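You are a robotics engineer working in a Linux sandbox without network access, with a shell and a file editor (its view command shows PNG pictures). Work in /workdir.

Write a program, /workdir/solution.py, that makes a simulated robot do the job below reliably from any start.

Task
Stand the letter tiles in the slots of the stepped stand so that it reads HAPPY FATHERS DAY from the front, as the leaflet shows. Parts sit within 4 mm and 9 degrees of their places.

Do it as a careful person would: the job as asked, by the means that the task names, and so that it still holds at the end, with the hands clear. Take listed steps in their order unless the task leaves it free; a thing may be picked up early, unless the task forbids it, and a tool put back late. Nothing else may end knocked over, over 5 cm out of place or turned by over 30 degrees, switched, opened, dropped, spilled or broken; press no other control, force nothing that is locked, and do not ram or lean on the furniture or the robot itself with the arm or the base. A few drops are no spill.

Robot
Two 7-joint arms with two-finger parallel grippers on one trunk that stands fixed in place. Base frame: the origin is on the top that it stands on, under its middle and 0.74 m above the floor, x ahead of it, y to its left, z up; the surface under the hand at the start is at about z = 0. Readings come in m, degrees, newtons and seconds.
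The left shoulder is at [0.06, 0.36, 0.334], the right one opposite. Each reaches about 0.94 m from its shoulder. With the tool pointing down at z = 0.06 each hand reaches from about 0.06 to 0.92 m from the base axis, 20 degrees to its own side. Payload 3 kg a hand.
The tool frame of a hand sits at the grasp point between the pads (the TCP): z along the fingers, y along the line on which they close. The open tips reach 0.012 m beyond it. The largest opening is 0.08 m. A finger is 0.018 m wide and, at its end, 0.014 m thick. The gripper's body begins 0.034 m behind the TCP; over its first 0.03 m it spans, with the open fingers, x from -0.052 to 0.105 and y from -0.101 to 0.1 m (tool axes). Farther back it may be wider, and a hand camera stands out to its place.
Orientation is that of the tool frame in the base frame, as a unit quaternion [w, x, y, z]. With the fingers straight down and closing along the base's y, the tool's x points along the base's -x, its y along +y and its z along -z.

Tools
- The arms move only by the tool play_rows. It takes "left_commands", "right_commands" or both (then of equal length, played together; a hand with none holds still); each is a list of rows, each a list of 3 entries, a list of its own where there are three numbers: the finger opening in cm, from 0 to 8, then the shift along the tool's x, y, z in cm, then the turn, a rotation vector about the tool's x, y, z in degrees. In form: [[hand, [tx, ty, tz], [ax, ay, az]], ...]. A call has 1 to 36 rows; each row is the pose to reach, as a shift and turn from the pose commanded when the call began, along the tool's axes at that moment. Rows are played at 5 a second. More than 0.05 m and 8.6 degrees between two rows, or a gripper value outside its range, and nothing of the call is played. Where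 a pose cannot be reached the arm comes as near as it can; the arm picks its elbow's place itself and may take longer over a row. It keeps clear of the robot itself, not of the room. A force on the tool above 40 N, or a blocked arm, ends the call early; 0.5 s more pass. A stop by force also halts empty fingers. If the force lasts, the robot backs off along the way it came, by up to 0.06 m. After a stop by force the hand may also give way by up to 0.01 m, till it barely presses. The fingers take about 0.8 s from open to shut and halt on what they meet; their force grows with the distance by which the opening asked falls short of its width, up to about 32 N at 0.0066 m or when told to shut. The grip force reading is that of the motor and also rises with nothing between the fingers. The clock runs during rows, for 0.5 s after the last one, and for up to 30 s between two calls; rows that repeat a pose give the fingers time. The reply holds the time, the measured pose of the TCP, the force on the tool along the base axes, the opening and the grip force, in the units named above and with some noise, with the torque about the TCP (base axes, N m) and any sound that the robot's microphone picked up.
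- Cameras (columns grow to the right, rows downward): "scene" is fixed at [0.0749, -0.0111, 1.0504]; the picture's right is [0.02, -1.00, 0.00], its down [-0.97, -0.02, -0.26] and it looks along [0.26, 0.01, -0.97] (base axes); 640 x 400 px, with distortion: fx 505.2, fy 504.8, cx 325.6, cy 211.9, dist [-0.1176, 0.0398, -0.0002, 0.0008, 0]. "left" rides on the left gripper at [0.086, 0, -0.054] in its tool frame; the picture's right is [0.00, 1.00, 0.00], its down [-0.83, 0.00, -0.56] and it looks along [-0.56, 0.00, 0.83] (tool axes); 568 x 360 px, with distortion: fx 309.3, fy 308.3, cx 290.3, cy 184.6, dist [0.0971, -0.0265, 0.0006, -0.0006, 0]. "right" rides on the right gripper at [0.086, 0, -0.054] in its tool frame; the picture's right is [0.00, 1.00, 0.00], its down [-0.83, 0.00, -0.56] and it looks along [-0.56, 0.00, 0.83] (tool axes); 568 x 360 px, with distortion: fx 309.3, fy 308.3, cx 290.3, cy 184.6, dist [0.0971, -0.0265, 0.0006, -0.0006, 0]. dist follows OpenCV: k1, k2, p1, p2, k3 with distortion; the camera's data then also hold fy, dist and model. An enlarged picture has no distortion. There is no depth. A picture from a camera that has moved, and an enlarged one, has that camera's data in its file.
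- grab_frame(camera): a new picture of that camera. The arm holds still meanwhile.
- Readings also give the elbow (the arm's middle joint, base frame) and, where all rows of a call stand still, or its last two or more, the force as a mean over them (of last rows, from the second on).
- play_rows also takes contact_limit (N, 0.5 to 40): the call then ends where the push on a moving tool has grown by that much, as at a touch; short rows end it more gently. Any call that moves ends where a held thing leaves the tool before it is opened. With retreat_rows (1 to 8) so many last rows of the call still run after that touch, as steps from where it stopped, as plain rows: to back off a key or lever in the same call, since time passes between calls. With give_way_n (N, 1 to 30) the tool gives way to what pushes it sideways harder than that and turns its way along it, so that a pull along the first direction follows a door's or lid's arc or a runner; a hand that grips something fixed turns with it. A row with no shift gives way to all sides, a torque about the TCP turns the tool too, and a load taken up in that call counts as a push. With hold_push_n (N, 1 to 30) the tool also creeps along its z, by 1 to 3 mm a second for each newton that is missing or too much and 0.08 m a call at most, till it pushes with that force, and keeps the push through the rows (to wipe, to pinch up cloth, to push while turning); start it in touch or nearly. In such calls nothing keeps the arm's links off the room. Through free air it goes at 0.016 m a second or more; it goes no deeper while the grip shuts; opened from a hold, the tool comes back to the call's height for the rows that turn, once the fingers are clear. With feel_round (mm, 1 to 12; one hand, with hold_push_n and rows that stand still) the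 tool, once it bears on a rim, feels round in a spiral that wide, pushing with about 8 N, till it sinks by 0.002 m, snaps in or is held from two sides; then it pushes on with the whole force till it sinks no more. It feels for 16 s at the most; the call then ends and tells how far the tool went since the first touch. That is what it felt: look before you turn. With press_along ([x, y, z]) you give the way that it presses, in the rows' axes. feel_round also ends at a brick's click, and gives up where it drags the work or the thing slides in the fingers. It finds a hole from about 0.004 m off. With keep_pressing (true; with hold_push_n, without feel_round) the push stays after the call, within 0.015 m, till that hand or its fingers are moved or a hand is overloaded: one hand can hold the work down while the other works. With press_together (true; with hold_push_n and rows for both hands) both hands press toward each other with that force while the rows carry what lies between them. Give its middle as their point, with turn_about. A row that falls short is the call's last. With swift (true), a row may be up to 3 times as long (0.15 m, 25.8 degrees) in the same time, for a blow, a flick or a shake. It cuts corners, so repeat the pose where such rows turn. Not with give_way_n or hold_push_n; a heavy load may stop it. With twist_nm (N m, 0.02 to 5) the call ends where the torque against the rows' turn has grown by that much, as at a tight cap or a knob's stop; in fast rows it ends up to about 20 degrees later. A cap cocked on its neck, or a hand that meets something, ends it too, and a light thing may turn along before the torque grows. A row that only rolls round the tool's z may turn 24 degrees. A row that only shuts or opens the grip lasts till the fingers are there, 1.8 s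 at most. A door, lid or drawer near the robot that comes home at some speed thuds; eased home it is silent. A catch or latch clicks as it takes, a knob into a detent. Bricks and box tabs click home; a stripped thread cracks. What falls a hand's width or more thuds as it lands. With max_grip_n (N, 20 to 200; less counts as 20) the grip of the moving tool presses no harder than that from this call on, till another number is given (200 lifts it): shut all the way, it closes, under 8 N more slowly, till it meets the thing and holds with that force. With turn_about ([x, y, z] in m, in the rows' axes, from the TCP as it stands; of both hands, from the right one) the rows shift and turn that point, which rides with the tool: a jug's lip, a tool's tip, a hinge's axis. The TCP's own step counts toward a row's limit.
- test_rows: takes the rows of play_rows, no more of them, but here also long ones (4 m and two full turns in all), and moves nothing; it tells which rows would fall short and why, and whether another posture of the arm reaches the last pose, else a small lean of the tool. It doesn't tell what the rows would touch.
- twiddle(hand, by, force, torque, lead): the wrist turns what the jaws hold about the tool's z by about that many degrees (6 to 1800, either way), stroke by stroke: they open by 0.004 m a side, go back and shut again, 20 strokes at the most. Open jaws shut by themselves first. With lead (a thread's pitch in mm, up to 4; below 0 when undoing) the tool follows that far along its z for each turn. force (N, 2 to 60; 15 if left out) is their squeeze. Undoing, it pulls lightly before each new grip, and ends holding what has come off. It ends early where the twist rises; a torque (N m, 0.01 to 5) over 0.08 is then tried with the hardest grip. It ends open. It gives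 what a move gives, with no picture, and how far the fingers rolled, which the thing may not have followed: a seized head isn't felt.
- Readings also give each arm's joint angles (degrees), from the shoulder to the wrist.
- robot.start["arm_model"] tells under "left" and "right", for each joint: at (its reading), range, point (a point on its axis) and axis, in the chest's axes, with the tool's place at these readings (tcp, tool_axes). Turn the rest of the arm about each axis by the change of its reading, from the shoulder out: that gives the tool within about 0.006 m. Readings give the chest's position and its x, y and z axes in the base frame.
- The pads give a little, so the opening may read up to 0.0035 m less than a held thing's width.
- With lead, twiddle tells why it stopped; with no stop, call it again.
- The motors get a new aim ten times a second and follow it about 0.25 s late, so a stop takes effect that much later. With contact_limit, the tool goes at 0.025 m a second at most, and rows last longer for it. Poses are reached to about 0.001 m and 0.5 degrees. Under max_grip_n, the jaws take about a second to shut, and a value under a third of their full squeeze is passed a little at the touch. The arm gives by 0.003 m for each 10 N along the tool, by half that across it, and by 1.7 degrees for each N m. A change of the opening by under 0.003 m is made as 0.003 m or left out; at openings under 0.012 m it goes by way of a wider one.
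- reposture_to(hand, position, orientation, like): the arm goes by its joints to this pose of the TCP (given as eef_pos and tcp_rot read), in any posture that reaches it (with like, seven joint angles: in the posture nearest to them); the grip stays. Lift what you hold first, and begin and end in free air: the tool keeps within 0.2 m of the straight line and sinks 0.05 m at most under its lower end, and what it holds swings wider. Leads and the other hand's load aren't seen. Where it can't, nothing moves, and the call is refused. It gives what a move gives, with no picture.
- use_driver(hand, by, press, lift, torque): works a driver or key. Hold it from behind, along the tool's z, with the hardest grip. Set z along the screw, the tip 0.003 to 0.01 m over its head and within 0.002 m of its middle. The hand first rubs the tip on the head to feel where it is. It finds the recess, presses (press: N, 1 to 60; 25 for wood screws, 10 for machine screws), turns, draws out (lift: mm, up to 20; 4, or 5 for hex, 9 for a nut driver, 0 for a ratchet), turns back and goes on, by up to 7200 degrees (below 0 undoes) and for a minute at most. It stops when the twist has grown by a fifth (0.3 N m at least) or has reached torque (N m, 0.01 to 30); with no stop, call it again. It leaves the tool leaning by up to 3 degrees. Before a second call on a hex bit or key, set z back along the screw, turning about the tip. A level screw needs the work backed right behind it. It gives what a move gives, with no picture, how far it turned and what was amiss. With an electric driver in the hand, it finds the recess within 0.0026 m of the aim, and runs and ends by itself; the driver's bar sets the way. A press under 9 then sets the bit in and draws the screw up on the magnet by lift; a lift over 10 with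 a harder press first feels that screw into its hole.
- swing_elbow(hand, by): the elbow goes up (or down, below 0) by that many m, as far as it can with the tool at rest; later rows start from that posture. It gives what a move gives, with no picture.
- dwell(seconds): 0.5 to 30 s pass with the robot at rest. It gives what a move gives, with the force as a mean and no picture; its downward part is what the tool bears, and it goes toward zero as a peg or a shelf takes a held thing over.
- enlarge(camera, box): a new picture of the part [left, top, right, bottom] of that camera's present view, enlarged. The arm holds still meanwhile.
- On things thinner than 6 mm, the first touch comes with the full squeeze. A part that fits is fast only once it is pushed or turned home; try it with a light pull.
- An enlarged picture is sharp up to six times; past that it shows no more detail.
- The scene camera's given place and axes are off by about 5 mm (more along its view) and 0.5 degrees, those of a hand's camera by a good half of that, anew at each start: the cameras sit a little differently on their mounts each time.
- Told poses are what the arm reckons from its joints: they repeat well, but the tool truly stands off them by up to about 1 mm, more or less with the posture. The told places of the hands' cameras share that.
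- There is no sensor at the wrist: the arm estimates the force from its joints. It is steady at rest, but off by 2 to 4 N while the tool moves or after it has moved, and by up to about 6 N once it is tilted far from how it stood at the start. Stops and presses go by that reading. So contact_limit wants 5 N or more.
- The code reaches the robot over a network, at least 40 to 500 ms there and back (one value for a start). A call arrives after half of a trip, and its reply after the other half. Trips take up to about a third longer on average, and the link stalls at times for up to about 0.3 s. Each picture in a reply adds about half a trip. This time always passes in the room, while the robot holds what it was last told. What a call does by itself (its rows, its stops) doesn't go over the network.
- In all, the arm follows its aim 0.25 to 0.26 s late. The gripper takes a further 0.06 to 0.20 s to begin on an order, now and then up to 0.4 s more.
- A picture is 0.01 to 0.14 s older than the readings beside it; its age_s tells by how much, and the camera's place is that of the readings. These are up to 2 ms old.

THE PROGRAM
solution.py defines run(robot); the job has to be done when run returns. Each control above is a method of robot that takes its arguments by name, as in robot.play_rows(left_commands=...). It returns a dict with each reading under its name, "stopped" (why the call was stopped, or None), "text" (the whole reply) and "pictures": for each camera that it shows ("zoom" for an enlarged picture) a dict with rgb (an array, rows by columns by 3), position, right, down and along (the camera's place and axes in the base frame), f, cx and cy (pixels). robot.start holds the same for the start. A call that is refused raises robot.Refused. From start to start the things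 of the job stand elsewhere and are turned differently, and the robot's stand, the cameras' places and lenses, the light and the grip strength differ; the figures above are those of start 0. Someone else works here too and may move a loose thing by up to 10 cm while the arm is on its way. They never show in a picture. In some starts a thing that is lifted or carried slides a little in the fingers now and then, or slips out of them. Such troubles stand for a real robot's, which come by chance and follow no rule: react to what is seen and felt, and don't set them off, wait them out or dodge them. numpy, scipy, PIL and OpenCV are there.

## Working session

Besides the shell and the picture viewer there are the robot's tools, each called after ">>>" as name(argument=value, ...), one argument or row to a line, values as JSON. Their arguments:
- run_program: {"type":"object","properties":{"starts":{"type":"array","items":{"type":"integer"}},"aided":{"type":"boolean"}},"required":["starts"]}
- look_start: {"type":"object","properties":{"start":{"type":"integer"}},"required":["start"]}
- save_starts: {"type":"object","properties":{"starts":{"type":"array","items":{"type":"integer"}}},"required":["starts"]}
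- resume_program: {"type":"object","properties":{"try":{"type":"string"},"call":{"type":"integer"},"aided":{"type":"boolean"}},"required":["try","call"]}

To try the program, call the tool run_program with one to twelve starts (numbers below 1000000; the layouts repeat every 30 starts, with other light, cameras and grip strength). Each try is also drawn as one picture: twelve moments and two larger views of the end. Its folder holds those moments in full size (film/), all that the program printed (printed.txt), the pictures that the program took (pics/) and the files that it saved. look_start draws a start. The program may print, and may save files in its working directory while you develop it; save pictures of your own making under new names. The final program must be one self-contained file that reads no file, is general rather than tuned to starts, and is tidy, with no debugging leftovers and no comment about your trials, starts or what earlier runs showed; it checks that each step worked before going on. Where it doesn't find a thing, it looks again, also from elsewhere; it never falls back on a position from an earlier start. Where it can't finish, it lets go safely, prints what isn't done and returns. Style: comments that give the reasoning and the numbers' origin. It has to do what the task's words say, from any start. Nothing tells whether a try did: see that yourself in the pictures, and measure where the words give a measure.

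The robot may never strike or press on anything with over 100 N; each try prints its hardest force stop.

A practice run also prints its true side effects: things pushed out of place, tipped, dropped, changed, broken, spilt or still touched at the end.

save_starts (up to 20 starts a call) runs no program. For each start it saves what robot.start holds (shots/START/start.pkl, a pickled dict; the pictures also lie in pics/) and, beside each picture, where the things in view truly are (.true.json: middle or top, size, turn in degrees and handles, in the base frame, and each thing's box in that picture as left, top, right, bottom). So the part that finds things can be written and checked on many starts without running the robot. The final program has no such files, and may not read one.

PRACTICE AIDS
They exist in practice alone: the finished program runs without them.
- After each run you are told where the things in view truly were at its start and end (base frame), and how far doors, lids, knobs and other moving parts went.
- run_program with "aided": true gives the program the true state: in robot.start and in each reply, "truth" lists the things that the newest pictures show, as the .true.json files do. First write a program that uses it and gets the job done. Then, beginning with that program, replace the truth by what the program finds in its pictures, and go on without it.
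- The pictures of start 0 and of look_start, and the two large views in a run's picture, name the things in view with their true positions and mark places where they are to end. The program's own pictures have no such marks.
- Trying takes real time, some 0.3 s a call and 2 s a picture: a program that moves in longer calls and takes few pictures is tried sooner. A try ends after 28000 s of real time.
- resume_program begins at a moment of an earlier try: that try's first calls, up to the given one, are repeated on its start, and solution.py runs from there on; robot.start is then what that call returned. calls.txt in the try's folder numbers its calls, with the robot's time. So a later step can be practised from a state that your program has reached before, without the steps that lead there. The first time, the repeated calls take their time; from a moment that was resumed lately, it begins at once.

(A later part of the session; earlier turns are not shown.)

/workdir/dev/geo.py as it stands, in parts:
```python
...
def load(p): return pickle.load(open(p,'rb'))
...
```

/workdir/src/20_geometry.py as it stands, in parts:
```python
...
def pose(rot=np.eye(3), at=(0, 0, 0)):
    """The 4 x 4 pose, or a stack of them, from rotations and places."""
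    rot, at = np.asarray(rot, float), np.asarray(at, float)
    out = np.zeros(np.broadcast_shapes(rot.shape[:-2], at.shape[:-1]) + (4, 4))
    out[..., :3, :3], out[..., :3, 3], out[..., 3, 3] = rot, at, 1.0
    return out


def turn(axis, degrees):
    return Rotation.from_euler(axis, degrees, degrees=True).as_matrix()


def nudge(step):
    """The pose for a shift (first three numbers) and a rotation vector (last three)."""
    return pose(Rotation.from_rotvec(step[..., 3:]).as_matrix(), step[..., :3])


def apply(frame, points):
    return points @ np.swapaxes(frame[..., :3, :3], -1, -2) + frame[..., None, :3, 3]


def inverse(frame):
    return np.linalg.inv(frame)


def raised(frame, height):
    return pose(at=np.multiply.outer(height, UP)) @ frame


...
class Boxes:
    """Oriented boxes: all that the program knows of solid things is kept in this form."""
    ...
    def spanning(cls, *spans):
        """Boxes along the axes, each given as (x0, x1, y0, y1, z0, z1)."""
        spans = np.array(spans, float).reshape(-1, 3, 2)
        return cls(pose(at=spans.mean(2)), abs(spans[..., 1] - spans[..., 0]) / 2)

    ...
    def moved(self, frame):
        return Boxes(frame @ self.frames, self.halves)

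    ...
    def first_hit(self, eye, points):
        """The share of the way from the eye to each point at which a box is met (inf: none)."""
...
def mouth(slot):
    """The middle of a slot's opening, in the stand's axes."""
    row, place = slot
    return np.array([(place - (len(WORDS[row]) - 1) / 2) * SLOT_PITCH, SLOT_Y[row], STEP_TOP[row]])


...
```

```bash
cd /workdir && cat dev/base.py dev/geo.py dev/t_ik.py; ls runs; ls runs/010_start12
```

```text
import numpy as np, cv2, pickle
from scipy.spatial.transform import Rotation as Rot

def down(yaw, tilt=0.0):
    R0=np.diag([-1.,1,-1])
    return Rot.from_euler('z',yaw,degrees=True).as_matrix()@R0@Rot.from_euler('y',tilt,degrees=True).as_matrix()

class A:
    def __init__(s,robot):
        s.r=robot; s.st=dict(robot.start); s.log=[]; s.g={'left':8,'right':8}
    def upd(s,rep):
        s.st.update(rep); s.rep=rep; return rep
    def pose(s,h):
        q=s.st[h+'_tcp_rot']
        return np.array(s.st[h+'_eef_pos']),Rot.from_quat([q[1],q[2],q[3],q[0]]).as_matrix()
    def rows(s,h,p,R,g,step=0.04,ang=8,hold=1):
        p0,R0=s.pose(h)
        d=R0.T@(np.array(p)-p0); rv=Rot.from_matrix(R0.T@R).as_rotvec(degrees=True)
        n=max(1,int(np.ceil(max(np.linalg.norm(d)/step,np.linalg.norm(rv)/ang))))
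        rows=[[g,list(map(float,d*100*k/n)),list(map(float,rv*k/n))] for k in range(1,n+1)]
        return rows+[rows[-1]]*hold
    def move(s,h,p,R,g=None,step=0.04,hold=1,**kw):
        if g is not None: s.g[h]=g
        rows=s.rows(h,p,R,s.g[h],step,hold=hold)
        rep=s.upd(s.r.play_rows(**{h+'_commands':rows[:36]},**kw))
        p1,R1=s.pose(h)
        print('move',h,np.round(p,4),'err mm',np.round((p1-p)*1000,2),np.round(Rot.from_matrix(R1@R.T).as_rotvec(degrees=True),2),rep['stopped'],'q',s.st[h+'_joint angles'],'F',s.st[h+'_contact_force'],'w',s.st[h+'_grip_width'],s.st[h+'_grip_force'],list(rep.get('pictures',{})),'t',rep['clock'])
        return rep
    def snap(s,cam,name,box=None):
        rep=s.r.grab_frame(camera=cam) if box is None else s.r.enlarge(camera=cam,box=box)
        s.upd(rep)
        pic=rep['pictures'][cam if box is None else 'zoom']
        d={k:v for k,v in s.st.items() if k not in('pictures','arm_model')}
        pickle.dump(dict(pic=pic,st=d),open(name+'.pkl','wb'))
        cv2.imwrite(name+'.png',pic['rgb'][:,:,::-1])
        return pic

class B(A):
    """tracks the commanded pose"""
    def __init__(s,robot):
        super().__init__(robot); s.cmd={h:A.pose(s,h) for h in('left','right')}
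    def go(s,h,p,R,g=None,step=0.04,hold=0,quiet=False,**kw):
        if g is not None: s.g[h]=g
        p0,R0=s.cmd[h]; p=np.array(p,float)
        d=R0.T@(p-p0); rv=Rot.from_matrix(R0.T@R).as_rotvec(degrees=True)
        n=max(1,int(np.ceil(max(np.linalg.norm(d)/step,np.linalg.norm(rv)/8))))
        rows=[[s.g[h],list(map(float,d*100*k/n)),list(map(float,rv*k/n))] for k in range(1,n+1)]
        rows+=[rows[-1]]*hold
        rep=s.upd(s.r.play_rows(**{h+'_commands':rows},**kw))
        p1,R1=s.pose(h)
        s.cmd[h]=(p,R) if not rep['stopped'] and np.linalg.norm(p1-p)<0.003 else (p1,R1)
        if not quiet or rep['stopped']:
            print('go',h,np.round(p,4),'err',np.round((p1-p)*1000,1),np.round(Rot.from_matrix(R1@R.T).as_rotvec(degrees=True),1),rep['stopped'],'q',s.st[h+'_joint angles'],'w',s.st[h+'_grip_width'],'t',rep['clock'],{k:v for k,v in rep.items() if 'sound' in k or 'hear' in k})
        return rep
import numpy as np, cv2, pickle
from scipy.spatial.transform import Rotation as Rot
def load(p): return pickle.load(open(p,'rb'))
def proj(pic,P,corr=None):
    P=np.asarray(P,float)
    R=np.array([pic['right'],pic['down'],pic['along']])
    c=(P-pic['position'])@R.T
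    if corr is not None: c=(c-corr[:3])@Rot.from_rotvec(corr[3:]).as_matrix()
    x=c[...,0]/c[...,2]; y=c[...,1]/c[...,2]
    k1,k2,p1,p2,k3=pic.get('dist',np.zeros(5))
    r2=x*x+y*y; rad=1+k1*r2+k2*r2*r2+k3*r2**3
    xd=x*rad+2*p1*x*y+p2*(r2+2*x*x); yd=y*rad+p1*(r2+2*y*y)+2*p2*x*y
    return np.stack([pic['f']*xd+pic['cx'],pic.get('fy',pic['f'])*yd+pic['cy']],-1)
def rect(pic,o,eu,ev,us,vs):
    U,V=np.meshgrid(us,vs)
    P=np.array(o)+U[...,None]*np.array(eu)+V[...,None]*np.array(ev)
    m=proj(pic,P).astype(np.float32)
    return cv2.remap(pic['rgb'],m[...,0],m[...,1],cv2.INTER_CUBIC)
import sys; sys.path.insert(0,'.')
exec(open('../src/10_head.py').read()); exec(open('../src/20_geometry.py').read())
UPPER, FORE, OFFSET, BEHIND = 0.3266, 0.3928, 0.088, 0.207
def posture(side, tools):
    sign = 1 if side=='left' else -1
    shoulder=np.array([0.06,0.36*sign,0.334])
    q7=np.arange(-225,135,3.0); c,s=np.cos(np.radians(q7)),np.sin(np.radians(q7))
    z=tools[:,None,:3,2]
    e=-c[:,None]*tools[:,None,:3,0]-sign*s[:,None]*tools[:,None,:3,1]
    w=tools[:,None,:3,3]-BEHIND*z-OFFSET*e-shoulder
    d=np.linalg.norm(w,axis=2); flat=np.hypot(w[...,0],w[...,1]); out=w*[1,1,0]/flat[...,None]
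    slope=np.arctan2(w[...,2],flat)-np.arccos(np.clip((FORE**2+d*d-UPPER**2)/(2*FORE*d),-1,1))-np.radians(12.1)
    f=out*np.cos(slope)[...,None]+UP*np.sin(slope)[...,None]
    ax6=np.cross(e,z); skew=(f*ax6).sum(2)
    q5=np.degrees(np.arccos(np.clip((ax6*np.cross(UP,out)).sum(2),-1,1)))
    root=skew*np.roll(skew,-1,1)<=0
    k=np.where(root,q5,999).argmin(1); i=np.arange(len(k))
    q4=206.7-np.degrees(np.arccos(np.clip((UPPER**2+FORE**2-d[i,k]**2)/(2*UPPER*FORE),-1,1)))
    q6=np.degrees(np.arctan2((f*e).sum(2),(f*z).sum(2)))[i,k]
    return np.c_[q4,q5[i,k],q6,q7[k]]
for side,p,y,l,q in [('right',[0.3775,-0.005,0.407],0,30,[107.2, 18.9, 97.2, 38.0]),('right',[0.3438,0.0142,0.2079],-45,10,[142.0, 17.1, 40.7, 82.8]),('right',[0.378,-0.0068,0.1429],173,0,[142.3, -4.6, 31.0, -122.0]),('right',[0.42,-0.301,0.053],0,0,[160.8,-3.8,8.3,12.1]),('left',[0.42,0.1,0.2],-90,-20,[152.4, 35.3, 28.6, -86.3]),('right',[0.3423,-0.2773,0.2111],-45,25,[162.0, 23.3, 61.2, 36.3])]:
    print(posture(side,pose(pointing_down(y,l),p)[None]).round(0),q)
002_start1
004_start0
005_start11
006_start0
007_start2
008_start1
008_start10
008_start3
008_start5
008_start8
008_start9
009_start0
010_start12
010_start20
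010_start24
010_start36
010_start53
010_start67
calls.txt
film
film.png
left_c0.pkl
left_c0.png
left_c1.pkl
left_c1.png
left_c2.pkl
left_c2.png
left_r0.pkl
left_r0.png
left_r1.pkl
left_r1.png
left_top.pkl
left_top.png
pics
printed.txt
right_c0.pkl
right_c0.png
right_c1.pkl
right_c1.png
right_c2.pkl
right_c2.png
right_leaf.pkl
right_leaf.png
right_r0.pkl
right_r0.png
right_r1.pkl
right_r1.png
right_top.pkl
right_top.png
scene.pkl
scene.png
solution.py
truth.json
```

```bash
cd /workdir && cat dev/ba.py; cat solution.py | tail -70; python3 - <<'E'
import cv2,numpy as np
ims=[]
for n in ['scene','right_top','right_leaf','right_c0','right_c1','right_c2','right_r0','right_r1','left_top']:
    im=cv2.imread(f'runs/010_start12/{n}.png'); im=cv2.resize(im,(568,360)); cv2.putText(im,n,(5,20),0,.6,(0,0,255),2); ims.append(im)
cv2.imwrite('pics/m.png',np.vstack([np.hstack(ims[i:i+3]) for i in (0,3,6)]))
E
```

```text
from geo import *
from scipy.optimize import least_squares
from scipy.ndimage import map_coordinates, gaussian_filter1d
np.set_printoptions(precision=3,suppress=True,linewidth=200)
pics=[load(f'../runs/006_start0/v{k:02d}.pkl')['pic'] for k in range(10)]+[load(f'../runs/006_start0/{k}.pkl')['pic'] for k in ('z02','z09')]
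vid=list(range(10))+[1,8]
# geometry: pitch, a, b, z0..2, v0..2, L/2, step
g0=np.array([.04,.0167,.0047,.078,.048,.018,.037,-.009,-.055,.147,.046])
def model(g):
    pitch,a,b=g[:3]; P=[];N=[];kind=[]
    for r,n in enumerate((5,7,3)):
        for i in range(n):
            u=(i-(n-1)/2)*pitch; v=g[6+r]; z=g[3+r]-0.001
            for s in(-1,1):
                for t in np.linspace(-.8,.8,7): P.append([u+t*a,v+s*b,z]);N.append([0,s,0]);kind.append(0)
                for t in (-.5,0,.5): P.append([u+s*a,v+t*b,z]);N.append([s,0,0]);kind.append(0)
        vc=(1-r)*g[10]
        for s in(-1,1):
            for t in np.linspace(-.8,.4,6): P.append([s*g[9],vc+t*g[10]/2,g[3+r]]);N.append([s,0,0]);kind.append(1)
        for t in np.linspace(-.9,.9,20): P.append([t*g[9],vc-g[10]/2,g[3+r]]);N.append([0,-1,0]);kind.append(1)
    for t in np.linspace(-.9,.9,20): P.append([t*g[9],1.5*g[10],g[3]]);N.append([0,1,0]);kind.append(1)
    return np.array(P),np.array(N,float),np.array(kind)
def world(P,s):
    return P@Rot.from_euler('z',s[2]).as_matrix().T+[s[0],s[1],0]
x=np.r_[0.363,-0.005,np.radians(82.6),np.zeros(6),g0,np.zeros(60)]
def corr(x,k): return x[3:9]+x[20+6*vid[k]:26+6*vid[k]]
def visible(P,c,g):
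    t=np.linspace(0.02,0.6,60)[:,None,None]; Q=P+(c-P)*t
    h=np.where(Q[...,1]>.023,.078,np.where(Q[...,1]>-.023,.048,.018))
    return ~((abs(Q[...,0])<.147)&(abs(Q[...,1])<.069)&(Q[...,2]<h-0.0012)).any(0)
for it,reach in enumerate([.004,.003,.002,.0012,.001,.001]):
    P,N,kind=model(x[9:20]); obs=[]
    for k,pic in enumerate(pics):
        W=world(P,x); D=np.cross(N,[0,0,1.])
        p=proj(pic,W,corr(x,k)); t=proj(pic,world(P+D*1e-3,x),corr(x,k))-p; o=proj(pic,world(P+N*1e-3,x),corr(x,k))-p
        t/=np.linalg.norm(t,axis=1)[:,None]; n=np.c_[-t[:,1],t[:,0]]; n*=np.sign((n*o).sum(1))[:,None]
        sc=pic['f']/np.linalg.norm(W-pic['position'],axis=1)
        R=max(2,reach*np.median(sc)); s=np.arange(-R,R+.01,.25)
        q=p[:,None]+s[None,:,None]*n[:,None]
        im=pic['rgb'].astype(float)
        prof=np.stack([sum(map_coordinates(im[...,c],[q[...,1]+e*t[:,1:],q[...,0]+e*t[:,:1]],order=1) for e in(-1,0,1))/3 for c in range(3)],-1)
        gr=gaussian_filter1d(prof,2.5,axis=1,order=1)*4
        sco=np.where(kind[:,None]==0,gr[...,0],np.linalg.norm(gr,axis=2)/1.7)
        j=sco.argmax(1); jj=np.clip(j,1,len(s)-2); i=np.arange(len(j))
        a,b,c=sco[i,jj-1],sco[i,jj],sco[i,jj+1]; off=s[jj]+.25*np.clip(.5*(a-c)/np.minimum(a-2*b+c,-1e-6),-1,1)
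        cl=(pic['position']-[x[0],x[1],0])@Rot.from_euler('z',x[2]).as_matrix()
        ray=cl-P; steep=((ray*N).sum(1)<ray[:,2])|(kind==1)
        ok=(j==jj)&(b>4)&(p[:,0]>5)&(p[:,0]<562)&(p[:,1]>5)&(p[:,1]<(265 if k<10 else 350))&visible(P,cl,x[9:20])&steep
        obs.append((ok,p+off[:,None]*n,n,1 if k<10 else 3))
    def res(x,raw=False):
        P,N,kind=model(x[9:20]); W=world(P,x); r=[]
        for k,(ok,m,n,sg) in enumerate(obs): r.append(((proj(pics[k],W[ok],corr(x,k))-m[ok])*n[ok]).sum(1)/sg)
        if raw: return r
        return np.concatenate(r+[(x[20:].reshape(-1,6)/[4e-4,4e-4,4e-4,1e-3,1e-3,1e-3]).ravel()*.3,(x[9:20]-g0)/(1e-5 if it<2 else 1e-2)])
    x=least_squares(res,x,loss='soft_l1',f_scale=.3,x_scale=1e-3,max_nfev=15).x
    print(it,x[:2]*1000,np.degrees(x[2]),'mount',x[3:6]*1000,np.degrees(x[6:9]),'geo',x[9:20]*1000)
print([ (len(r),round(float(np.median(abs(r))),2)) for r in res(x,True)])
print(x[20:].reshape(-1,6)*[1000,1000,1000,57.3,57.3,57.3])
pickle.dump(x,open('ba.pkl','wb'))
        q=s.st[h+'_tcp_rot']
        return np.array(s.st[h+'_eef_pos']),Rot.from_quat([q[1],q[2],q[3],q[0]]).as_matrix()
    def rows(s,h,p,R,g,step=0.04,ang=8,hold=1):
        p0,R0=s.pose(h)
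        d=R0.T@(np.array(p)-p0); rv=Rot.from_matrix(R0.T@R).as_rotvec(degrees=True)
        n=max(1,int(np.ceil(max(np.linalg.norm(d)/step,np.linalg.norm(rv)/ang))))
        rows=[[g,list(map(float,d*100*k/n)),list(map(float,rv*k/n))] for k in range(1,n+1)]
        return rows+[rows[-1]]*hold
    def move(s,h,p,R,g=None,step=0.04,hold=1,**kw):
        if g is not None: s.g[h]=g
        rows=s.rows(h,p,R,s.g[h],step,hold=hold)
        rep=s.upd(s.r.play_rows(**{h+'_commands':rows[:36]},**kw))
        p1,R1=s.pose(h)
        print('move',h,np.round(p,4),'err mm',np.round((p1-p)*1000,2),np.round(Rot.from_matrix(R1@R.T).as_rotvec(degrees=True),2),rep['stopped'],'q',s.st[h+'_joint angles'],'F',s.st[h+'_contact_force'],'w',s.st[h+'_grip_width'],s.st[h+'_grip_force'],list(rep.get('pictures',{})),'t',rep['clock'])
        return rep
    def snap(s,cam,name,box=None):
        rep=s.r.grab_frame(camera=cam) if box is None else s.r.enlarge(camera=cam,box=box)
        s.upd(rep)
        pic=rep['pictures'][cam if box is None else 'zoom']
        d={k:v for k,v in s.st.items() if k not in('pictures','arm_model')}
        pickle.dump(dict(pic=pic,st=d),open(name+'.pkl','wb'))
        cv2.imwrite(name+'.png',pic['rgb'][:,:,::-1])
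        return pic

class B(A):
    """tracks the commanded pose"""
    def __init__(s,robot):
        super().__init__(robot); s.cmd={h:A.pose(s,h) for h in('left','right')}
    def go(s,h,p,R,g=None,step=0.04,hold=0,quiet=False,**kw):
        if g is not None: s.g[h]=g
        p0,R0=s.cmd[h]; p=np.array(p,float)
        d=R0.T@(p-p0); rv=Rot.from_matrix(R0.T@R).as_rotvec(degrees=True)
        n=max(1,int(np.ceil(max(np.linalg.norm(d)/step,np.linalg.norm(rv)/8))))
        rows=[[s.g[h],list(map(float,d*100*k/n)),list(map(float,rv*k/n))] for k in range(1,n+1)]
        rows+=[rows[-1]]*hold
        rep=s.upd(s.r.play_rows(**{h+'_commands':rows},**kw))
        p1,R1=s.pose(h)
        s.cmd[h]=(p,R) if not rep['stopped'] and np.linalg.norm(p1-p)<0.003 else (p1,R1)
        if not quiet or rep['stopped']:
            print('go',h,np.round(p,4),'err',np.round((p1-p)*1000,1),np.round(Rot.from_matrix(R1@R.T).as_rotvec(degrees=True),1),rep['stopped'],'q',s.st[h+'_joint angles'],'w',s.st[h+'_grip_width'],'t',rep['clock'],{k:v for k,v in rep.items() if 'sound' in k or 'hear' in k})
        return rep

def run(robot):
    import json
    a=B(robot)
    tr=robot.start['truth']
    st=[t for t in tr if 'stand' in t['name']][0]; c=np.array(st['centre'])
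    tiles=np.array([t['centre'] for t in tr if 'tile' in t['name']])
    seen={}
    def note():
        for t in a.rep.get('truth',[]):
            if t['name']=='leaflet': seen[tuple(t['centre'])]=t
    def view(h,name,target,yaw,tilt,dist):
        R=down(yaw,tilt); al=R@np.array([-0.562,0,0.827])
        a.go(h,np.array(target)-al*dist-R@np.array([0.086,0,-0.054]),R,quiet=True); a.snap(h,name); note()
    park={'left':[0.28,0.74,0.40],'right':[0.28,-0.74,0.40]}
    for h in park:
        a.go(h,a.cmd[h][0]*[1,1,0]+[0,0,0.40],down(0),quiet=True); a.go(h,park[h],down(0),quiet=True)
    a.snap('scene','scene'); note()
    for h,sg in (('right',1),('left',-1)):
        view(h,h+'_top',[0.38,0,0],0,25,0.56)
        if h=='right': view(h,h+'_leaf',[0.56,c[1],0.08],0,5,0.45)
        view(h,h+'_c0',c,-sg*45,15,0.30)
        view(h,h+'_c1',c,sg*45,0,0.28)
        view(h,h+'_c2',c,sg*135,20,0.28)
        m=tiles[(tiles[:,1]-tiles[:,1].mean())*sg>0].mean(0)
        view(h,h+'_r0',m,sg*45,5,0.32)
        view(h,h+'_r1',m,0,22,0.30)
        a.go(h,[0.42,-sg*0.2,0.40],down(0),quiet=True); a.go(h,park[h],down(0),quiet=True)
    json.dump(dict(start=tr,leaflet=list(seen.values())),open('truth.json','w'))
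```

View /workdir/pics/m.png

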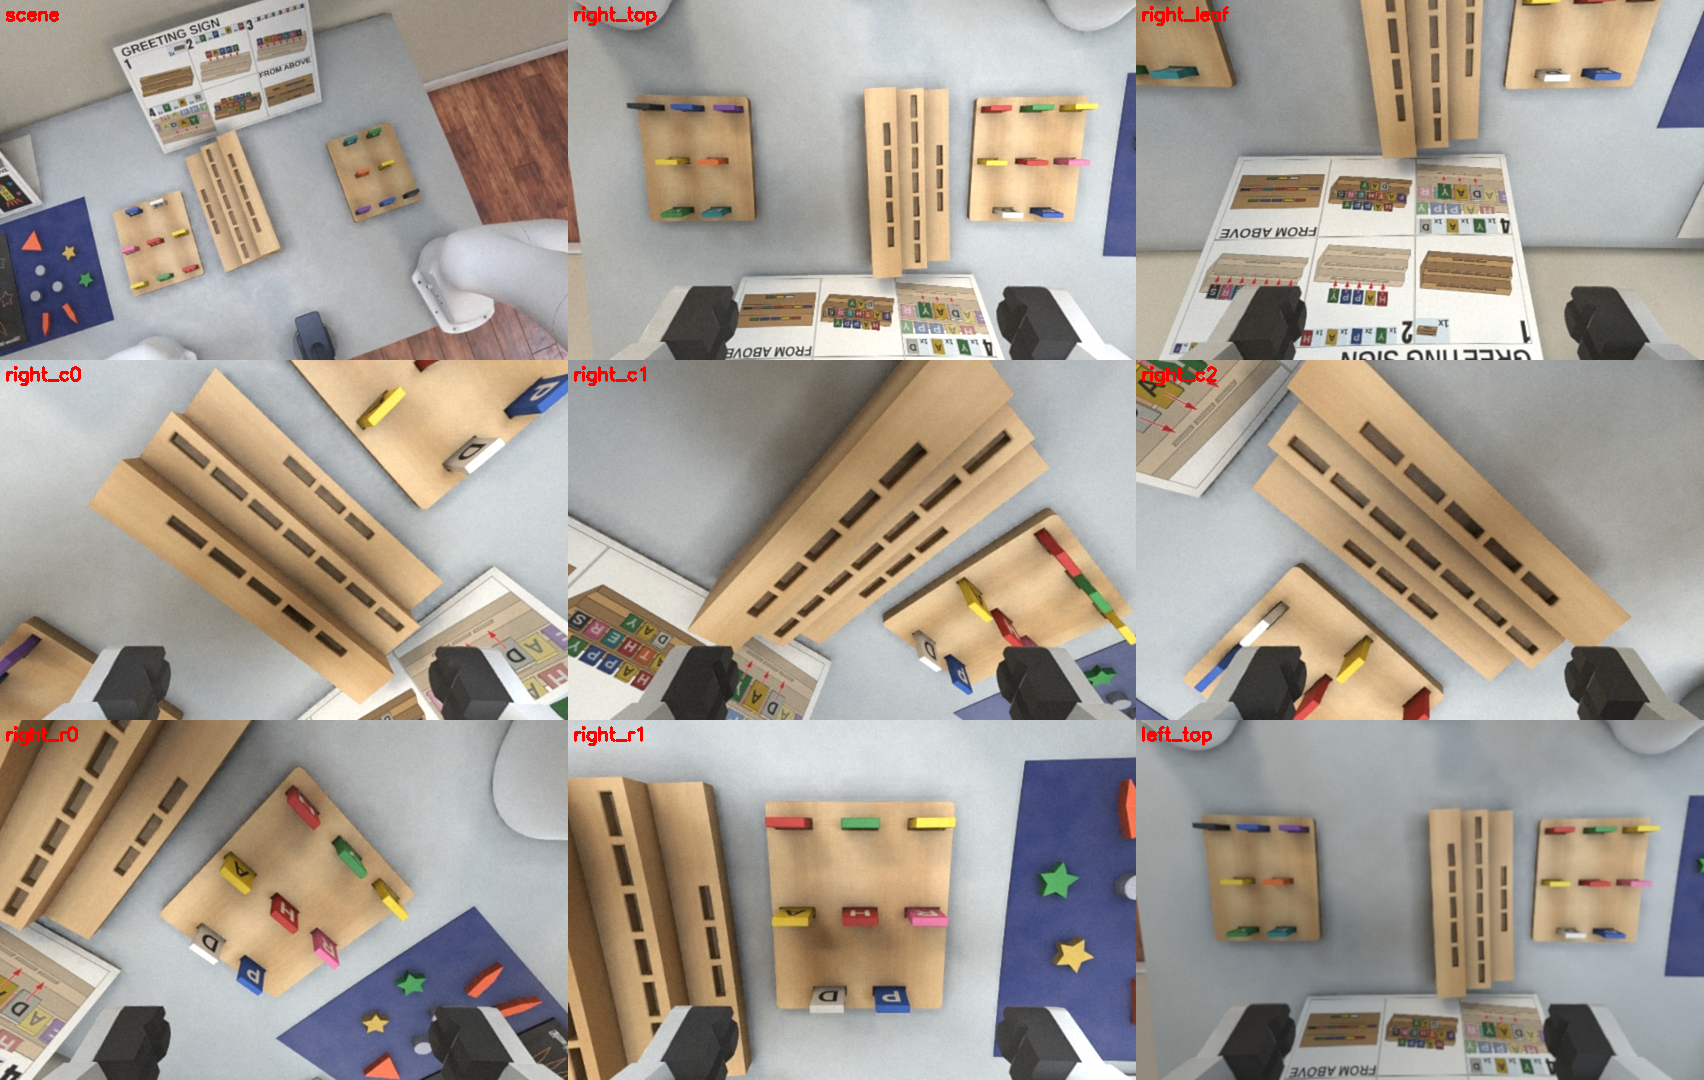

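```bash
cd /workdir && python3 - <<'E'
import cv2,numpy as np
ims=[]
for s in (20,24,36,53,67):
  for n in ['right_top','left_top','left_r1']:
    im=cv2.imread(f'runs/010_start{s}/{n}.png'); im=cv2.resize(im,(568,360)); cv2.putText(im,f'{s} {n}',(5,20),0,.6,(0,0,255),2); ims.append(im)
cv2.imwrite('pics/m.png',np.vstack([np.hstack(ims[i:i+3]) for i in range(0,15,3)]))
E
python3 - <<'E'
import json
for s in (12,20,24,36,53,67):
    t=json.load(open(f'/workdir/runs/010_start{s}/truth.json'))
    print(s,[ (x['name'],x.get('centre'),x.get('size'),x.get('yaw',x.get('turn'))) for x in t['start'] if 'tile' not in x['name']][:6], t['leaflet'][:1])
print(t['start'][0])
E
```

```text
12 [('letter stand', [0.367, 0.083, 0.039], [0.294, 0.138, 0.078], -177.0)] []
20 [('letter stand', [0.278, 0.043, 0.039], [0.294, 0.138, 0.078], -8.0)] [{'name': 'leaflet', 'centre': [0.618, -0.06, 0.133], 'size': [0.42, 0.193, 0.265], 'yaw': -96.0, 'tilt': 0, 'foot_top_z': [0.0, 0.265]}]
24 [('letter stand', [0.378, 0.043, 0.039], [0.294, 0.138, 0.078], -88.0)] []
36 [('letter stand', [0.305, -0.089, 0.039], [0.294, 0.138, 0.078], -77.0)] []
53 [('letter stand', [0.241, 0.05, 0.039], [0.294, 0.138, 0.078], -104.0)] []
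67 [('letter stand', [0.273, -0.03, 0.039], [0.294, 0.138, 0.078], -161.0)] []
{'name': 'letter stand', 'centre': [0.273, -0.03, 0.039], 'size': [0.294, 0.138, 0.078], 'yaw': -161.0, 'tilt': 0, 'foot_top_z': [0.0, 0.078]}
```

View /workdir/pics/m.png

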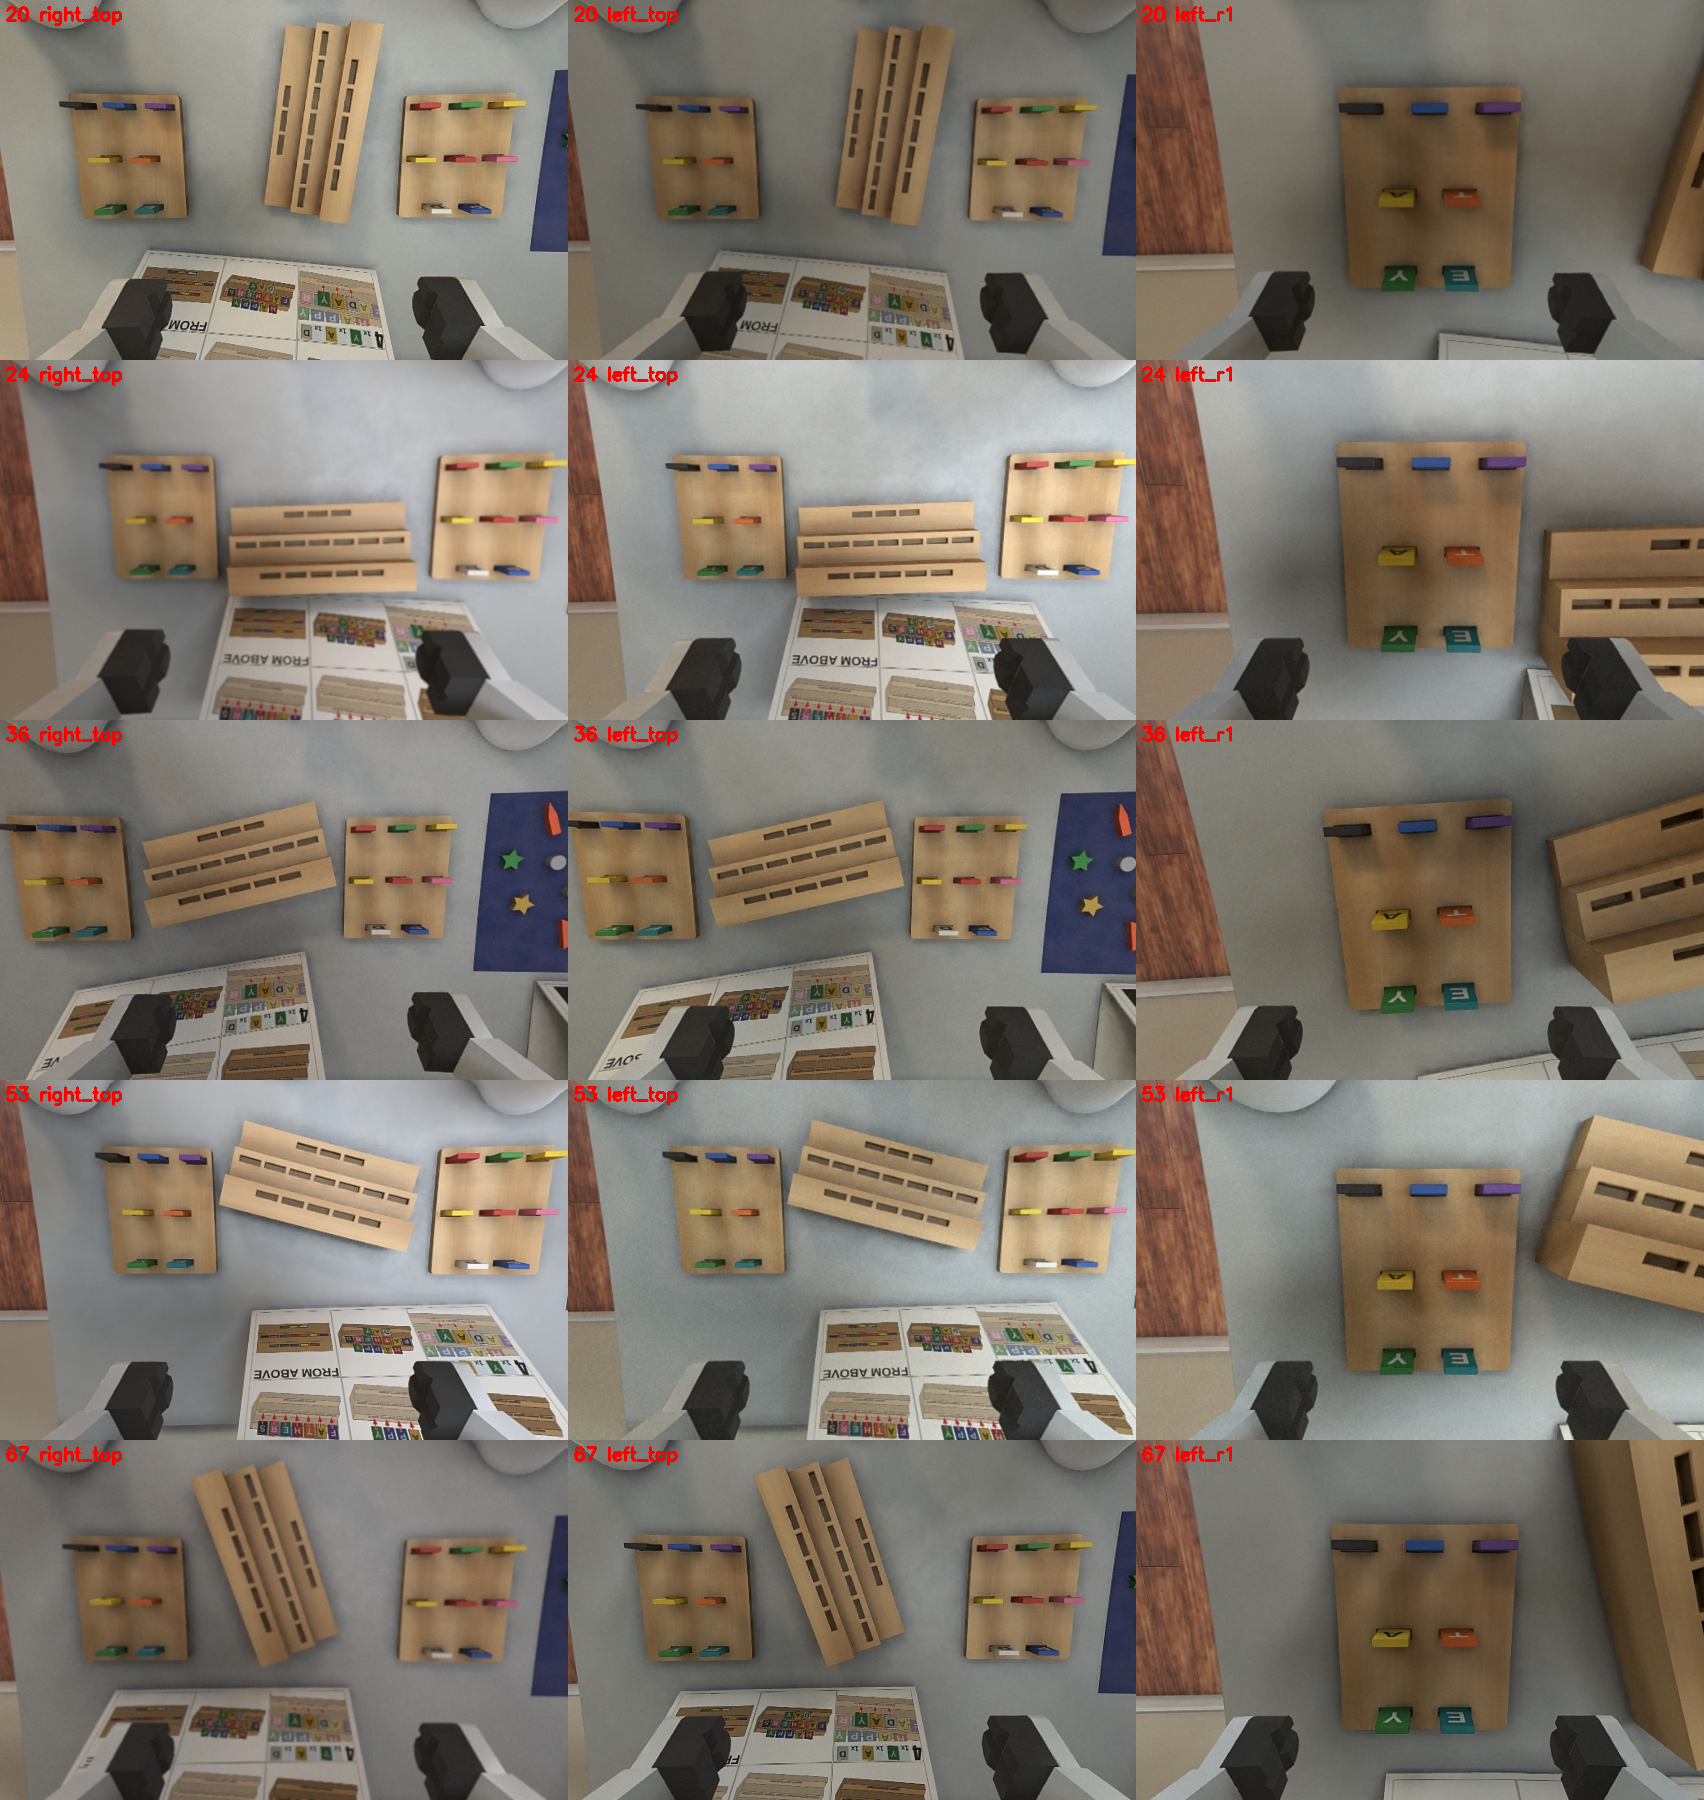

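```bash
cd /workdir
cat > src/30_views.py <<'E'

# ------------------------------------------------------------------- pictures and fitting poses


class Camera:
    """What is learnt about one hand camera: its true seat on the hand and its colour cast."""

    def __init__(self):
        self.mount = np.eye(4)
        self.cast = np.zeros(3)


class View:
    """One picture, freed of lens distortion, with the boxes of the hand that took it."""

    def __init__(self, picture, camera, hand):
        self.camera, self.hand = camera, hand
        self.told = pose(np.c_[picture["right"], picture["down"], picture["along"]],
                         picture["position"])
        self.focal = np.array([picture["f"], picture.get("fy", picture["f"])])
        self.middle = np.array([picture["cx"], picture["cy"]])
        lens = np.eye(3)
        lens[:2, :2], lens[:2, 2] = np.diag(self.focal), self.middle
        self.size = np.array(picture["rgb"].shape[1::-1])
        source = np.dstack(cv2.initUndistortRectifyMap(
            lens, np.array(picture.get("dist", np.zeros(5))), None, lens, tuple(self.size),
            cv2.CV_32FC1))
        self.rgb = cv2.remap(picture["rgb"].astype(np.float32), source, None, cv2.INTER_CUBIC,
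                             borderMode=cv2.BORDER_REPLICATE).clip(0, 255)
        self.valid = ((source > 2) & (source < self.size - 3)).all(2).astype(np.float32)

    @property
    def frame(self):
        return self.told @ self.camera.mount

    @property
    def eye(self):
        return self.frame[:3, 3]

    def project(self, points, frame=None):
        frame = self.frame if frame is None else frame
        local = (points - frame[:3, 3]) @ frame[:3, :3]
        return local[..., :2] / np.maximum(local[..., 2:], 1e-3) * self.focal + self.middle

    def at(self, image, points):
        return sample(image, self.project(points))

    def sees(self, points, solids):
        """Whether points are in the picture, with nothing more than 1 mm in front of them."""
        way = np.linalg.norm(points - self.eye, axis=-1)
        free = (solids + self.hand).first_hit(self.eye, points) * way > way - 0.001
        return free & (self.at(self.valid, points) > 0.99)

    def depth(self, solids):
        """For each pixel, the distance along the camera's axis to the nearest of the solids."""
        frame, depth = self.frame, np.full(self.rgb.shape[:2], np.inf, np.float32)
        for box, half in zip(solids.frames, solids.halves):
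            corners = self.project(apply(box, CORNERS * half))
            low = np.clip(corners.min(0), 0, self.size).astype(int)
            high = np.clip(corners.max(0) + 2, 0, self.size).astype(int)
            pixels = np.dstack(np.meshgrid(*map(np.arange, low, high)))
            rays = np.dstack([(pixels - self.middle) / self.focal, np.ones(pixels.shape[:2])])
            part = depth[low[1]:high[1], low[0]:high[0]]
            part[:] = np.minimum(part, Boxes(box, half).first_hit(self.eye, apply(frame, rays)))
        return depth

    def tones(self):
        """Logarithms of the colours without the cast: their differences don't depend on shade.
        The 10 grey levels that are added keep the noise of dark pixels small."""
        return np.log(blur(self.rgb, 0.7) * np.exp(-self.camera.cast).astype(np.float32) + 10)


def blur(image, sigma):
    return cv2.GaussianBlur(image.astype(np.float32), (0, 0), sigma)


def ramp(value, low, high):
    return np.clip((value - low) / (high - low), 0, 1)


def sample(image, pixels):
    """The image between its pixels; 0 outside it. OpenCV wants the places as a small table."""
    flat = np.clip(pixels, -1e4, 1e4).astype(np.float32).reshape(-1, 2)
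    table = np.concatenate([flat, np.zeros((2048 - len(flat) % 2048, 2), np.float32)])
    values = cv2.remap(image.astype(np.float32, copy=False), table.reshape(-1, 2048, 2), None,
                       cv2.INTER_LINEAR)
    values = values.reshape((-1,) + image.shape[2:])[:len(flat)]
    return values.reshape(pixels.shape[:-1] + image.shape[2:])


def grid(*axes):
    return np.stack(np.meshgrid(*axes, indexing="ij"), -1).reshape(-1, len(axes))


def stepped(frames, steps):
    """Poses shifted along the base's axes and turned about their own middles."""
    small = nudge(steps)
    return pose(small[..., :3, :3] @ frames[..., :3, :3], frames[..., :3, 3] + steps[..., :3])


def level_doubt(shift, degrees):
    """How far off a thing may be that can only slide and turn on its support."""
    return np.array([shift, shift, 0, 0, 0, np.radians(degrees)])


def free_doubt(shift, degrees):
    return np.repeat([shift, np.radians(degrees)], 3)


def climb(score, seeds, doubt, keep=30, rounds=14):
    """The pose of highest score, and that score. The best seeds each climb on their own by
    random steps that shrink, so that look-alike poses are all followed to their peaks."""
    rng = np.random.default_rng(0)
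    values = np.concatenate([score(seeds[i:i + 2000]) for i in range(0, len(seeds), 2000)])
    best = seeds[np.argsort(-values)[:keep]]
    for size in np.geomspace(1, 0.1, rounds):
        steps = rng.normal(size=(len(best), 24, 6)) * doubt * size
        steps[:, 0] = 0
        tried = stepped(np.repeat(best, 24, 0), steps.reshape(-1, 6))
        values = score(tried).reshape(len(best), 24)
        best = tried[np.arange(len(best)) * 24 + values.argmax(1)]
    return best[values.max(1).argmax()], values.max()


def edge(start, end, count, outward=(0, 0, 0)):
    """Points along an edge, with its direction. With `outward`, it is brighter on that side."""
    way = np.subtract(end, start)
    return [np.r_[start + way * t, way / np.linalg.norm(way), outward]
            for t in np.linspace(0.1, 0.9, count)]


def trace(view, frame, outline, solids, reach):
    """Look across each visible edge point of a thing at `frame` for the edge in the picture.
    Gives the points, the pixels found, the edges' normals, and whether there was an edge."""
    outline = outline[view.sees(apply(frame, outline[:, :3]), solids)]
    points = apply(frame, outline[:, :3])
    pixels = view.project(points)
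    along = view.project(apply(frame, outline[:, :3] + 1e-3 * outline[:, 3:6])) - pixels
    along /= np.linalg.norm(along, axis=1, keepdims=True) + 1e-9
    normals = along[:, ::-1] * [-1, 1]
    outward = view.project(apply(frame, outline[:, :3] + 1e-3 * outline[:, 6:])) - pixels
    sign = np.sign((outward * normals).sum(1))[:, None]
    span = np.maximum(2, reach * view.focal[0] / np.linalg.norm(points - view.eye, axis=1))[:, None]
    offsets = np.arange(-span.max(initial=2) - 2, span.max(initial=2) + 2, 0.25)
    across = pixels[:, None] + offsets[:, None] * normals[:, None]
    profile = sum(sample(view.rgb, across + k * along[:, None]) for k in (-1.2, 0, 1.2)) / 3
    slope = 4 * ndimage.gaussian_filter1d(profile, 2.5, axis=1, order=1)
    strength = np.where(sign != 0, sign * slope[..., 0], np.linalg.norm(slope, axis=2) / 1.7)
    before, after = np.roll(strength, 1, 1), np.roll(strength, -1, 1)
    peaks = (strength >= before) & (strength > after) & (abs(offsets) <= span)
    merit = np.where(peaks, strength * np.exp(-(offsets / span) ** 2), 0)
    k = (np.arange(len(points)), merit.argmax(1))
    bend = np.minimum(before[k] - 2 * strength[k] + after[k], -1e-6)
    offset = offsets[k[1]] + 0.25 * np.clip(0.5 * (before[k] - after[k]) / bend, -1, 1)
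    # Grain makes slopes of up to about 2 grey levels a pixel.
    return outline[:, :3], pixels + offset[:, None] * normals, normals, merit[k] > 2


def adjust(views, traces, frame, doubt, mount_doubt=np.zeros(6)):
    """The pose near `frame`, and the change of the camera's mount, that lay a thing's edges on
    the traced ones; also the share of its edge points that then lie within a pixel."""
    scale = np.r_[doubt, mount_doubt]

    def misses(x):
        thing, mount = stepped(frame, x[:6] * doubt), nudge(x[6:] * mount_doubt)
        return np.concatenate([
            ((view.project(apply(thing, points), view.frame @ mount) - pixels) * normals).sum(1)
            for view, (points, pixels, normals, _) in zip(views, traces)])

    found, x = np.concatenate([t[3] for t in traces]), np.zeros(12)
    for tolerance in (4, 2, 1, 0.5, 0.5):       # pixels; larger misses count less and less
        miss = misses(x)
        slopes = np.stack([(misses(x + 0.01 * e) - miss) * 100 if s else 0 * miss
                           for e, s in zip(np.eye(12), scale)], 1)
        weighted = slopes.T * found / (tolerance ** 2 + miss ** 2)
        x -= np.linalg.solve(weighted @ slopes + np.eye(12), weighted @ miss + x)
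    share = (found & (abs(misses(x)) < 1)).sum() / max(len(found), 20)
    return stepped(frame, x[:6] * doubt), nudge(x[6:] * mount_doubt), share


def fit(views, outline, frame, doubt, solids, reaches=(0.003, 0.0015, 0.001)):
    """Refine a pose on the pictures' edges. `outline` gives the edges that an eye can see."""
    now = frame
    for reach in reaches:
        traces = [trace(view, now, outline(apply(inverse(now), view.eye[None])[0]),
                        solids(now), reach) for view in views]
        now, _, share = adjust(views, traces, frame, doubt)
    return now, share, traces
E
cat > src/40_room.py <<'E'

# ------------------------------------------------------------- finding the stand and the others


def stand_edges():
    edges = []
    for slot in SLOTS:
        rim = mouth(slot) - UP * CHAMFER
        for s in (-1, 1):
            x, y = SLOT
            edges += edge(rim + (-x, s * y, 0), rim + (x, s * y, 0), 7, (0, s, 0))
            edges += edge(rim + (s * x, -0.6 * y, 0), rim + (s * x, 0.6 * y, 0), 3, (s, 0, 0))
    for y, top in zip(STEP_Y, STEP_TOP):
        front = y - STEP[1]
        edges += edge((-STEP[0], front, top), (STEP[0], front, top), 20)
        for x in (-STEP[0], STEP[0]):
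            edges += edge((x, front, top), (x, y + STEP[1] / 2, top), 6)
    back = STEP_Y[0] + STEP[1]
    return np.array(edges + edge((-STEP[0], back, STEP_TOP[0]), (STEP[0], back, STEP_TOP[0]), 20))


STAND_EDGES = stand_edges()


def stand_outline(eye):
    """A slot's wall that faces the eye squarely may be as bright as the step: leave its rim out."""
    way = eye - STAND_EDGES[:, :3]
    return STAND_EDGES[-(way * STAND_EDGES[:, 6:]).sum(1) < 1.5 * way[:, 2]]


def fit_stand(view, stand, others, doubt):
    # The boxes are lowered under the slots' rims, which they would hide otherwise.
    def solids(frame):
        return STAND_BOXES.moved(raised(frame, -CHAMFER)) + others
    return fit([view], stand_outline, stand, doubt, solids)


def wood(view):
    """+1 where the picture has the hue of the stand and the racks, -1 elsewhere."""
    red, green, blue = np.moveaxis(view.tones(), 2, 0)
    warmth = red - blue
    return 2 * ramp(warmth, 0.2, 0.35) * ramp(abs(red - green - 0.42 * warmth), 0.2, 0.12) - 1


def level_poses(xs, ys, yaws, z=0.0):
    places = grid(xs, ys, yaws)
    return pose(turn("z", places[:, 2:]), np.c_[places[:, :2], np.full(len(places), z)])


def search_stand(view, empty=SLOTS):
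    """The stand is where three steps of wood have dark marks at the empty slots."""
    is_wood = blur(wood(view), 1.5) * view.valid
    light = view.tones()[..., 0]
    width = int(0.016 * view.focal[0] / view.eye[2]) * 2 + 1
    dark = ramp(cv2.morphologyEx(light, cv2.MORPH_BLACKHAT, np.ones((width, width))), 0.05, 0.4)
    dark = blur(dark * (is_wood > -0.5), 1.0)
    tops = np.concatenate([grid(np.linspace(-0.14, 0.14, 8), [y - 0.018, y + 0.008], [top])
                           for y, top in zip(STEP_Y, STEP_TOP)])
    slots = np.array([mouth(s) + (x, 0, -CHAMFER) for s in empty or SLOTS for x in (-0.012, 0.012)])

    def score(frames):
        on_tops = apply(frames, tops)
        return (view.at(is_wood, on_tops).mean(1) - view.at(dark, on_tops).mean(1)
                + view.at(dark, apply(frames, slots)).mean(1))

    seeds = level_poses(np.arange(0.12, 0.55, 0.008), np.arange(-0.3, 0.3, 0.008),
                        np.arange(0, 360, 6))
    return climb(score, seeds, level_doubt(0.006, 3), keep=60)
E
cat > dev/lib.py <<'E'
import sys,glob,pickle,json,time,os
W='/workdir/'
for f in sorted(glob.glob(W+'src/*.py')):
    exec(compile(open(f).read(),f,'exec'))
np.set_printoptions(precision=3,suppress=True,linewidth=200)
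if 'hand_boxes' not in globals():
    def hand_boxes(w):
        h=w/2; sp=[]
        for s in(-1,1): sp+=[(-.011,.011,s*(h-.001),s*(h+.016),-.006,.013),(-.012,.012,s*h,s*(h+.027),-.034,-.006)]
        return Boxes.spanning(*sp)
def tool_of(st,side):
    q=st[side+'_tcp_rot']; return pose(Rotation.from_quat([q[1],q[2],q[3],q[0]]).as_matrix(),st[side+'_eef_pos'])
def load_view(path,side,cam):
    d=pickle.load(open(path,'rb')); t=tool_of(d['st'],side)
    v=View(d['pic'],cam,hand_boxes(d['st'][side+'_grip_width']).moved(t)); v.tool=t; return v
def tpose(t): return pose(turn('z',t['yaw']),t['centre'])
def yaw_of(T): return np.degrees(np.arctan2(T[1,0],T[0,0]))
STARTS=(12,20,24,36,53,67)
E
cat > dev/t_stand.py <<'E'
from lib import *
out={}
for s in STARTS:
    tr=json.load(open(W+f'runs/010_start{s}/truth.json'))['start']; st=tr[0]
    for side in('right','left'):
        cam=Camera(); V={n:load_view(W+f'runs/010_start{s}/{side}_{n}.pkl',side,cam) for n in('top','c0','c1','c2','r0','r1')}
        t0=time.time()
        m=np.log(np.median(V['top'].rgb.reshape(-1,3),0)); cam.cast=m-m.mean()
        T,sc=search_stand(V['top']); t1=time.time()
        T,sh,_=fit_stand(V['top'],T,Boxes(),level_doubt(.005,2))
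        vs=[V[n] for n in('top','c0','c1','c2')]; trs=[]; shs=[]
        for v in vs:
            F,a,t=fit_stand(v,T,Boxes(),free_doubt(.005,.5)); trs+=t; shs.append(a)
        T2,M,sh2=adjust(vs,trs,T,level_doubt(.01,2),free_doubt(.004,.4)); cam.mount=M
        print(s,side,'score %.2f'%sc,'share',np.round([sh]+shs+[sh2],2),'err',(T2[:2,3]-st['centre'][:2])*1000,'%.2f'%(yaw_of(T2)-st['yaw']),'mount',M[:3,3]*1000,Rotation.from_matrix(M[:3,:3]).as_rotvec(degrees=True),'t %.1f %.1f'%(t1-t0,time.time()-t1))
        out[s,side]=(M,cam.cast,T2)
pickle.dump(out,open('cal.pkl','wb'))
E
cd dev && python3 t_stand.py
```

```text
12 right score 1.29 share [0.9  1.   1.   0.99 0.29 0.79] err [-0.018  0.046] 0.19 mount [-1.604 -0.535  6.889] [ 0.01  -0.048 -0.339] t 1.2 0.1
12 left score 1.63 share [1.   1.   1.   0.99 0.17 0.74] err [ 0.098 -0.351] -0.13 mount [ 1.109 -0.95   3.485] [0.025 0.316 0.038] t 1.2 0.1
20 right score 1.59 share [1. 1. 1. 1. 1. 1.] err [-0.317  0.592] -0.07 mount [ 0.129 -0.475  0.496] [-0.278  0.08   0.374] t 1.2 0.1
20 left score 1.81 share [1.   1.   0.32 0.99 0.1  0.58] err [-1.447  3.793] 0.06 mount [-1.236 -3.025 -4.217] [-0.267 -0.15   0.004] t 1.2 0.1
24 right score 0.60 share [0.16 0.14 0.15 0.12 0.06 0.12] err [  -6.938 -153.031] 167.68 mount [-0.885  0.589  0.137] [0.098 0.162 0.267] t 1.1 0.1
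24 left score 1.07 share [0.98 1.   1.   1.   0.32 0.7 ] err [-3.901  2.843] 0.64 mount [-4.922 -3.276  3.297] [-0.417  0.423 -0.507] t 1.2 0.1
36 right score 1.53 share [1. 1. 1. 1. 1. 1.] err [0.078 0.614] 0.83 mount [-2.154  0.97  -2.859] [ 0.23   0.345 -0.241] t 1.2 0.1
36 left score 1.86 share [1.   1.   1.   1.   1.   0.99] err [ 0.066 -0.933] 0.40 mount [-0.279 -2.588  2.955] [-0.394  0.174 -0.181] t 1.2 0.1
53 right score 0.20 share [0.18 0.19 0.13 0.13 0.12 0.15] err [  16.715 -193.209] 35.37 mount [-0.235  0.367 -2.752] [0.052 0.065 0.131] t 1.2 0.1
53 left score 1.13 share [1.   1.   0.32 1.   0.71 0.74] err [4.296 1.785] -1.20 mount [ 3.871 -1.571 -0.312] [-0.074 -0.462  0.918] t 1.2 0.1
67 right score 1.81 share [1.   1.   1.   1.   0.7  0.92] err [0.766 0.246] 0.65 mount [-2.867 -1.503  0.336] [ 0.18   0.4   -0.576] t 1.2 0.1
67 left score 1.93 share [1.   1.   1.   1.   0.99 1.  ] err [0.435 0.456] 0.39 mount [0.029 3.196 4.314] [ 0.324  0.314 -0.194] t 1.2 0.1
```

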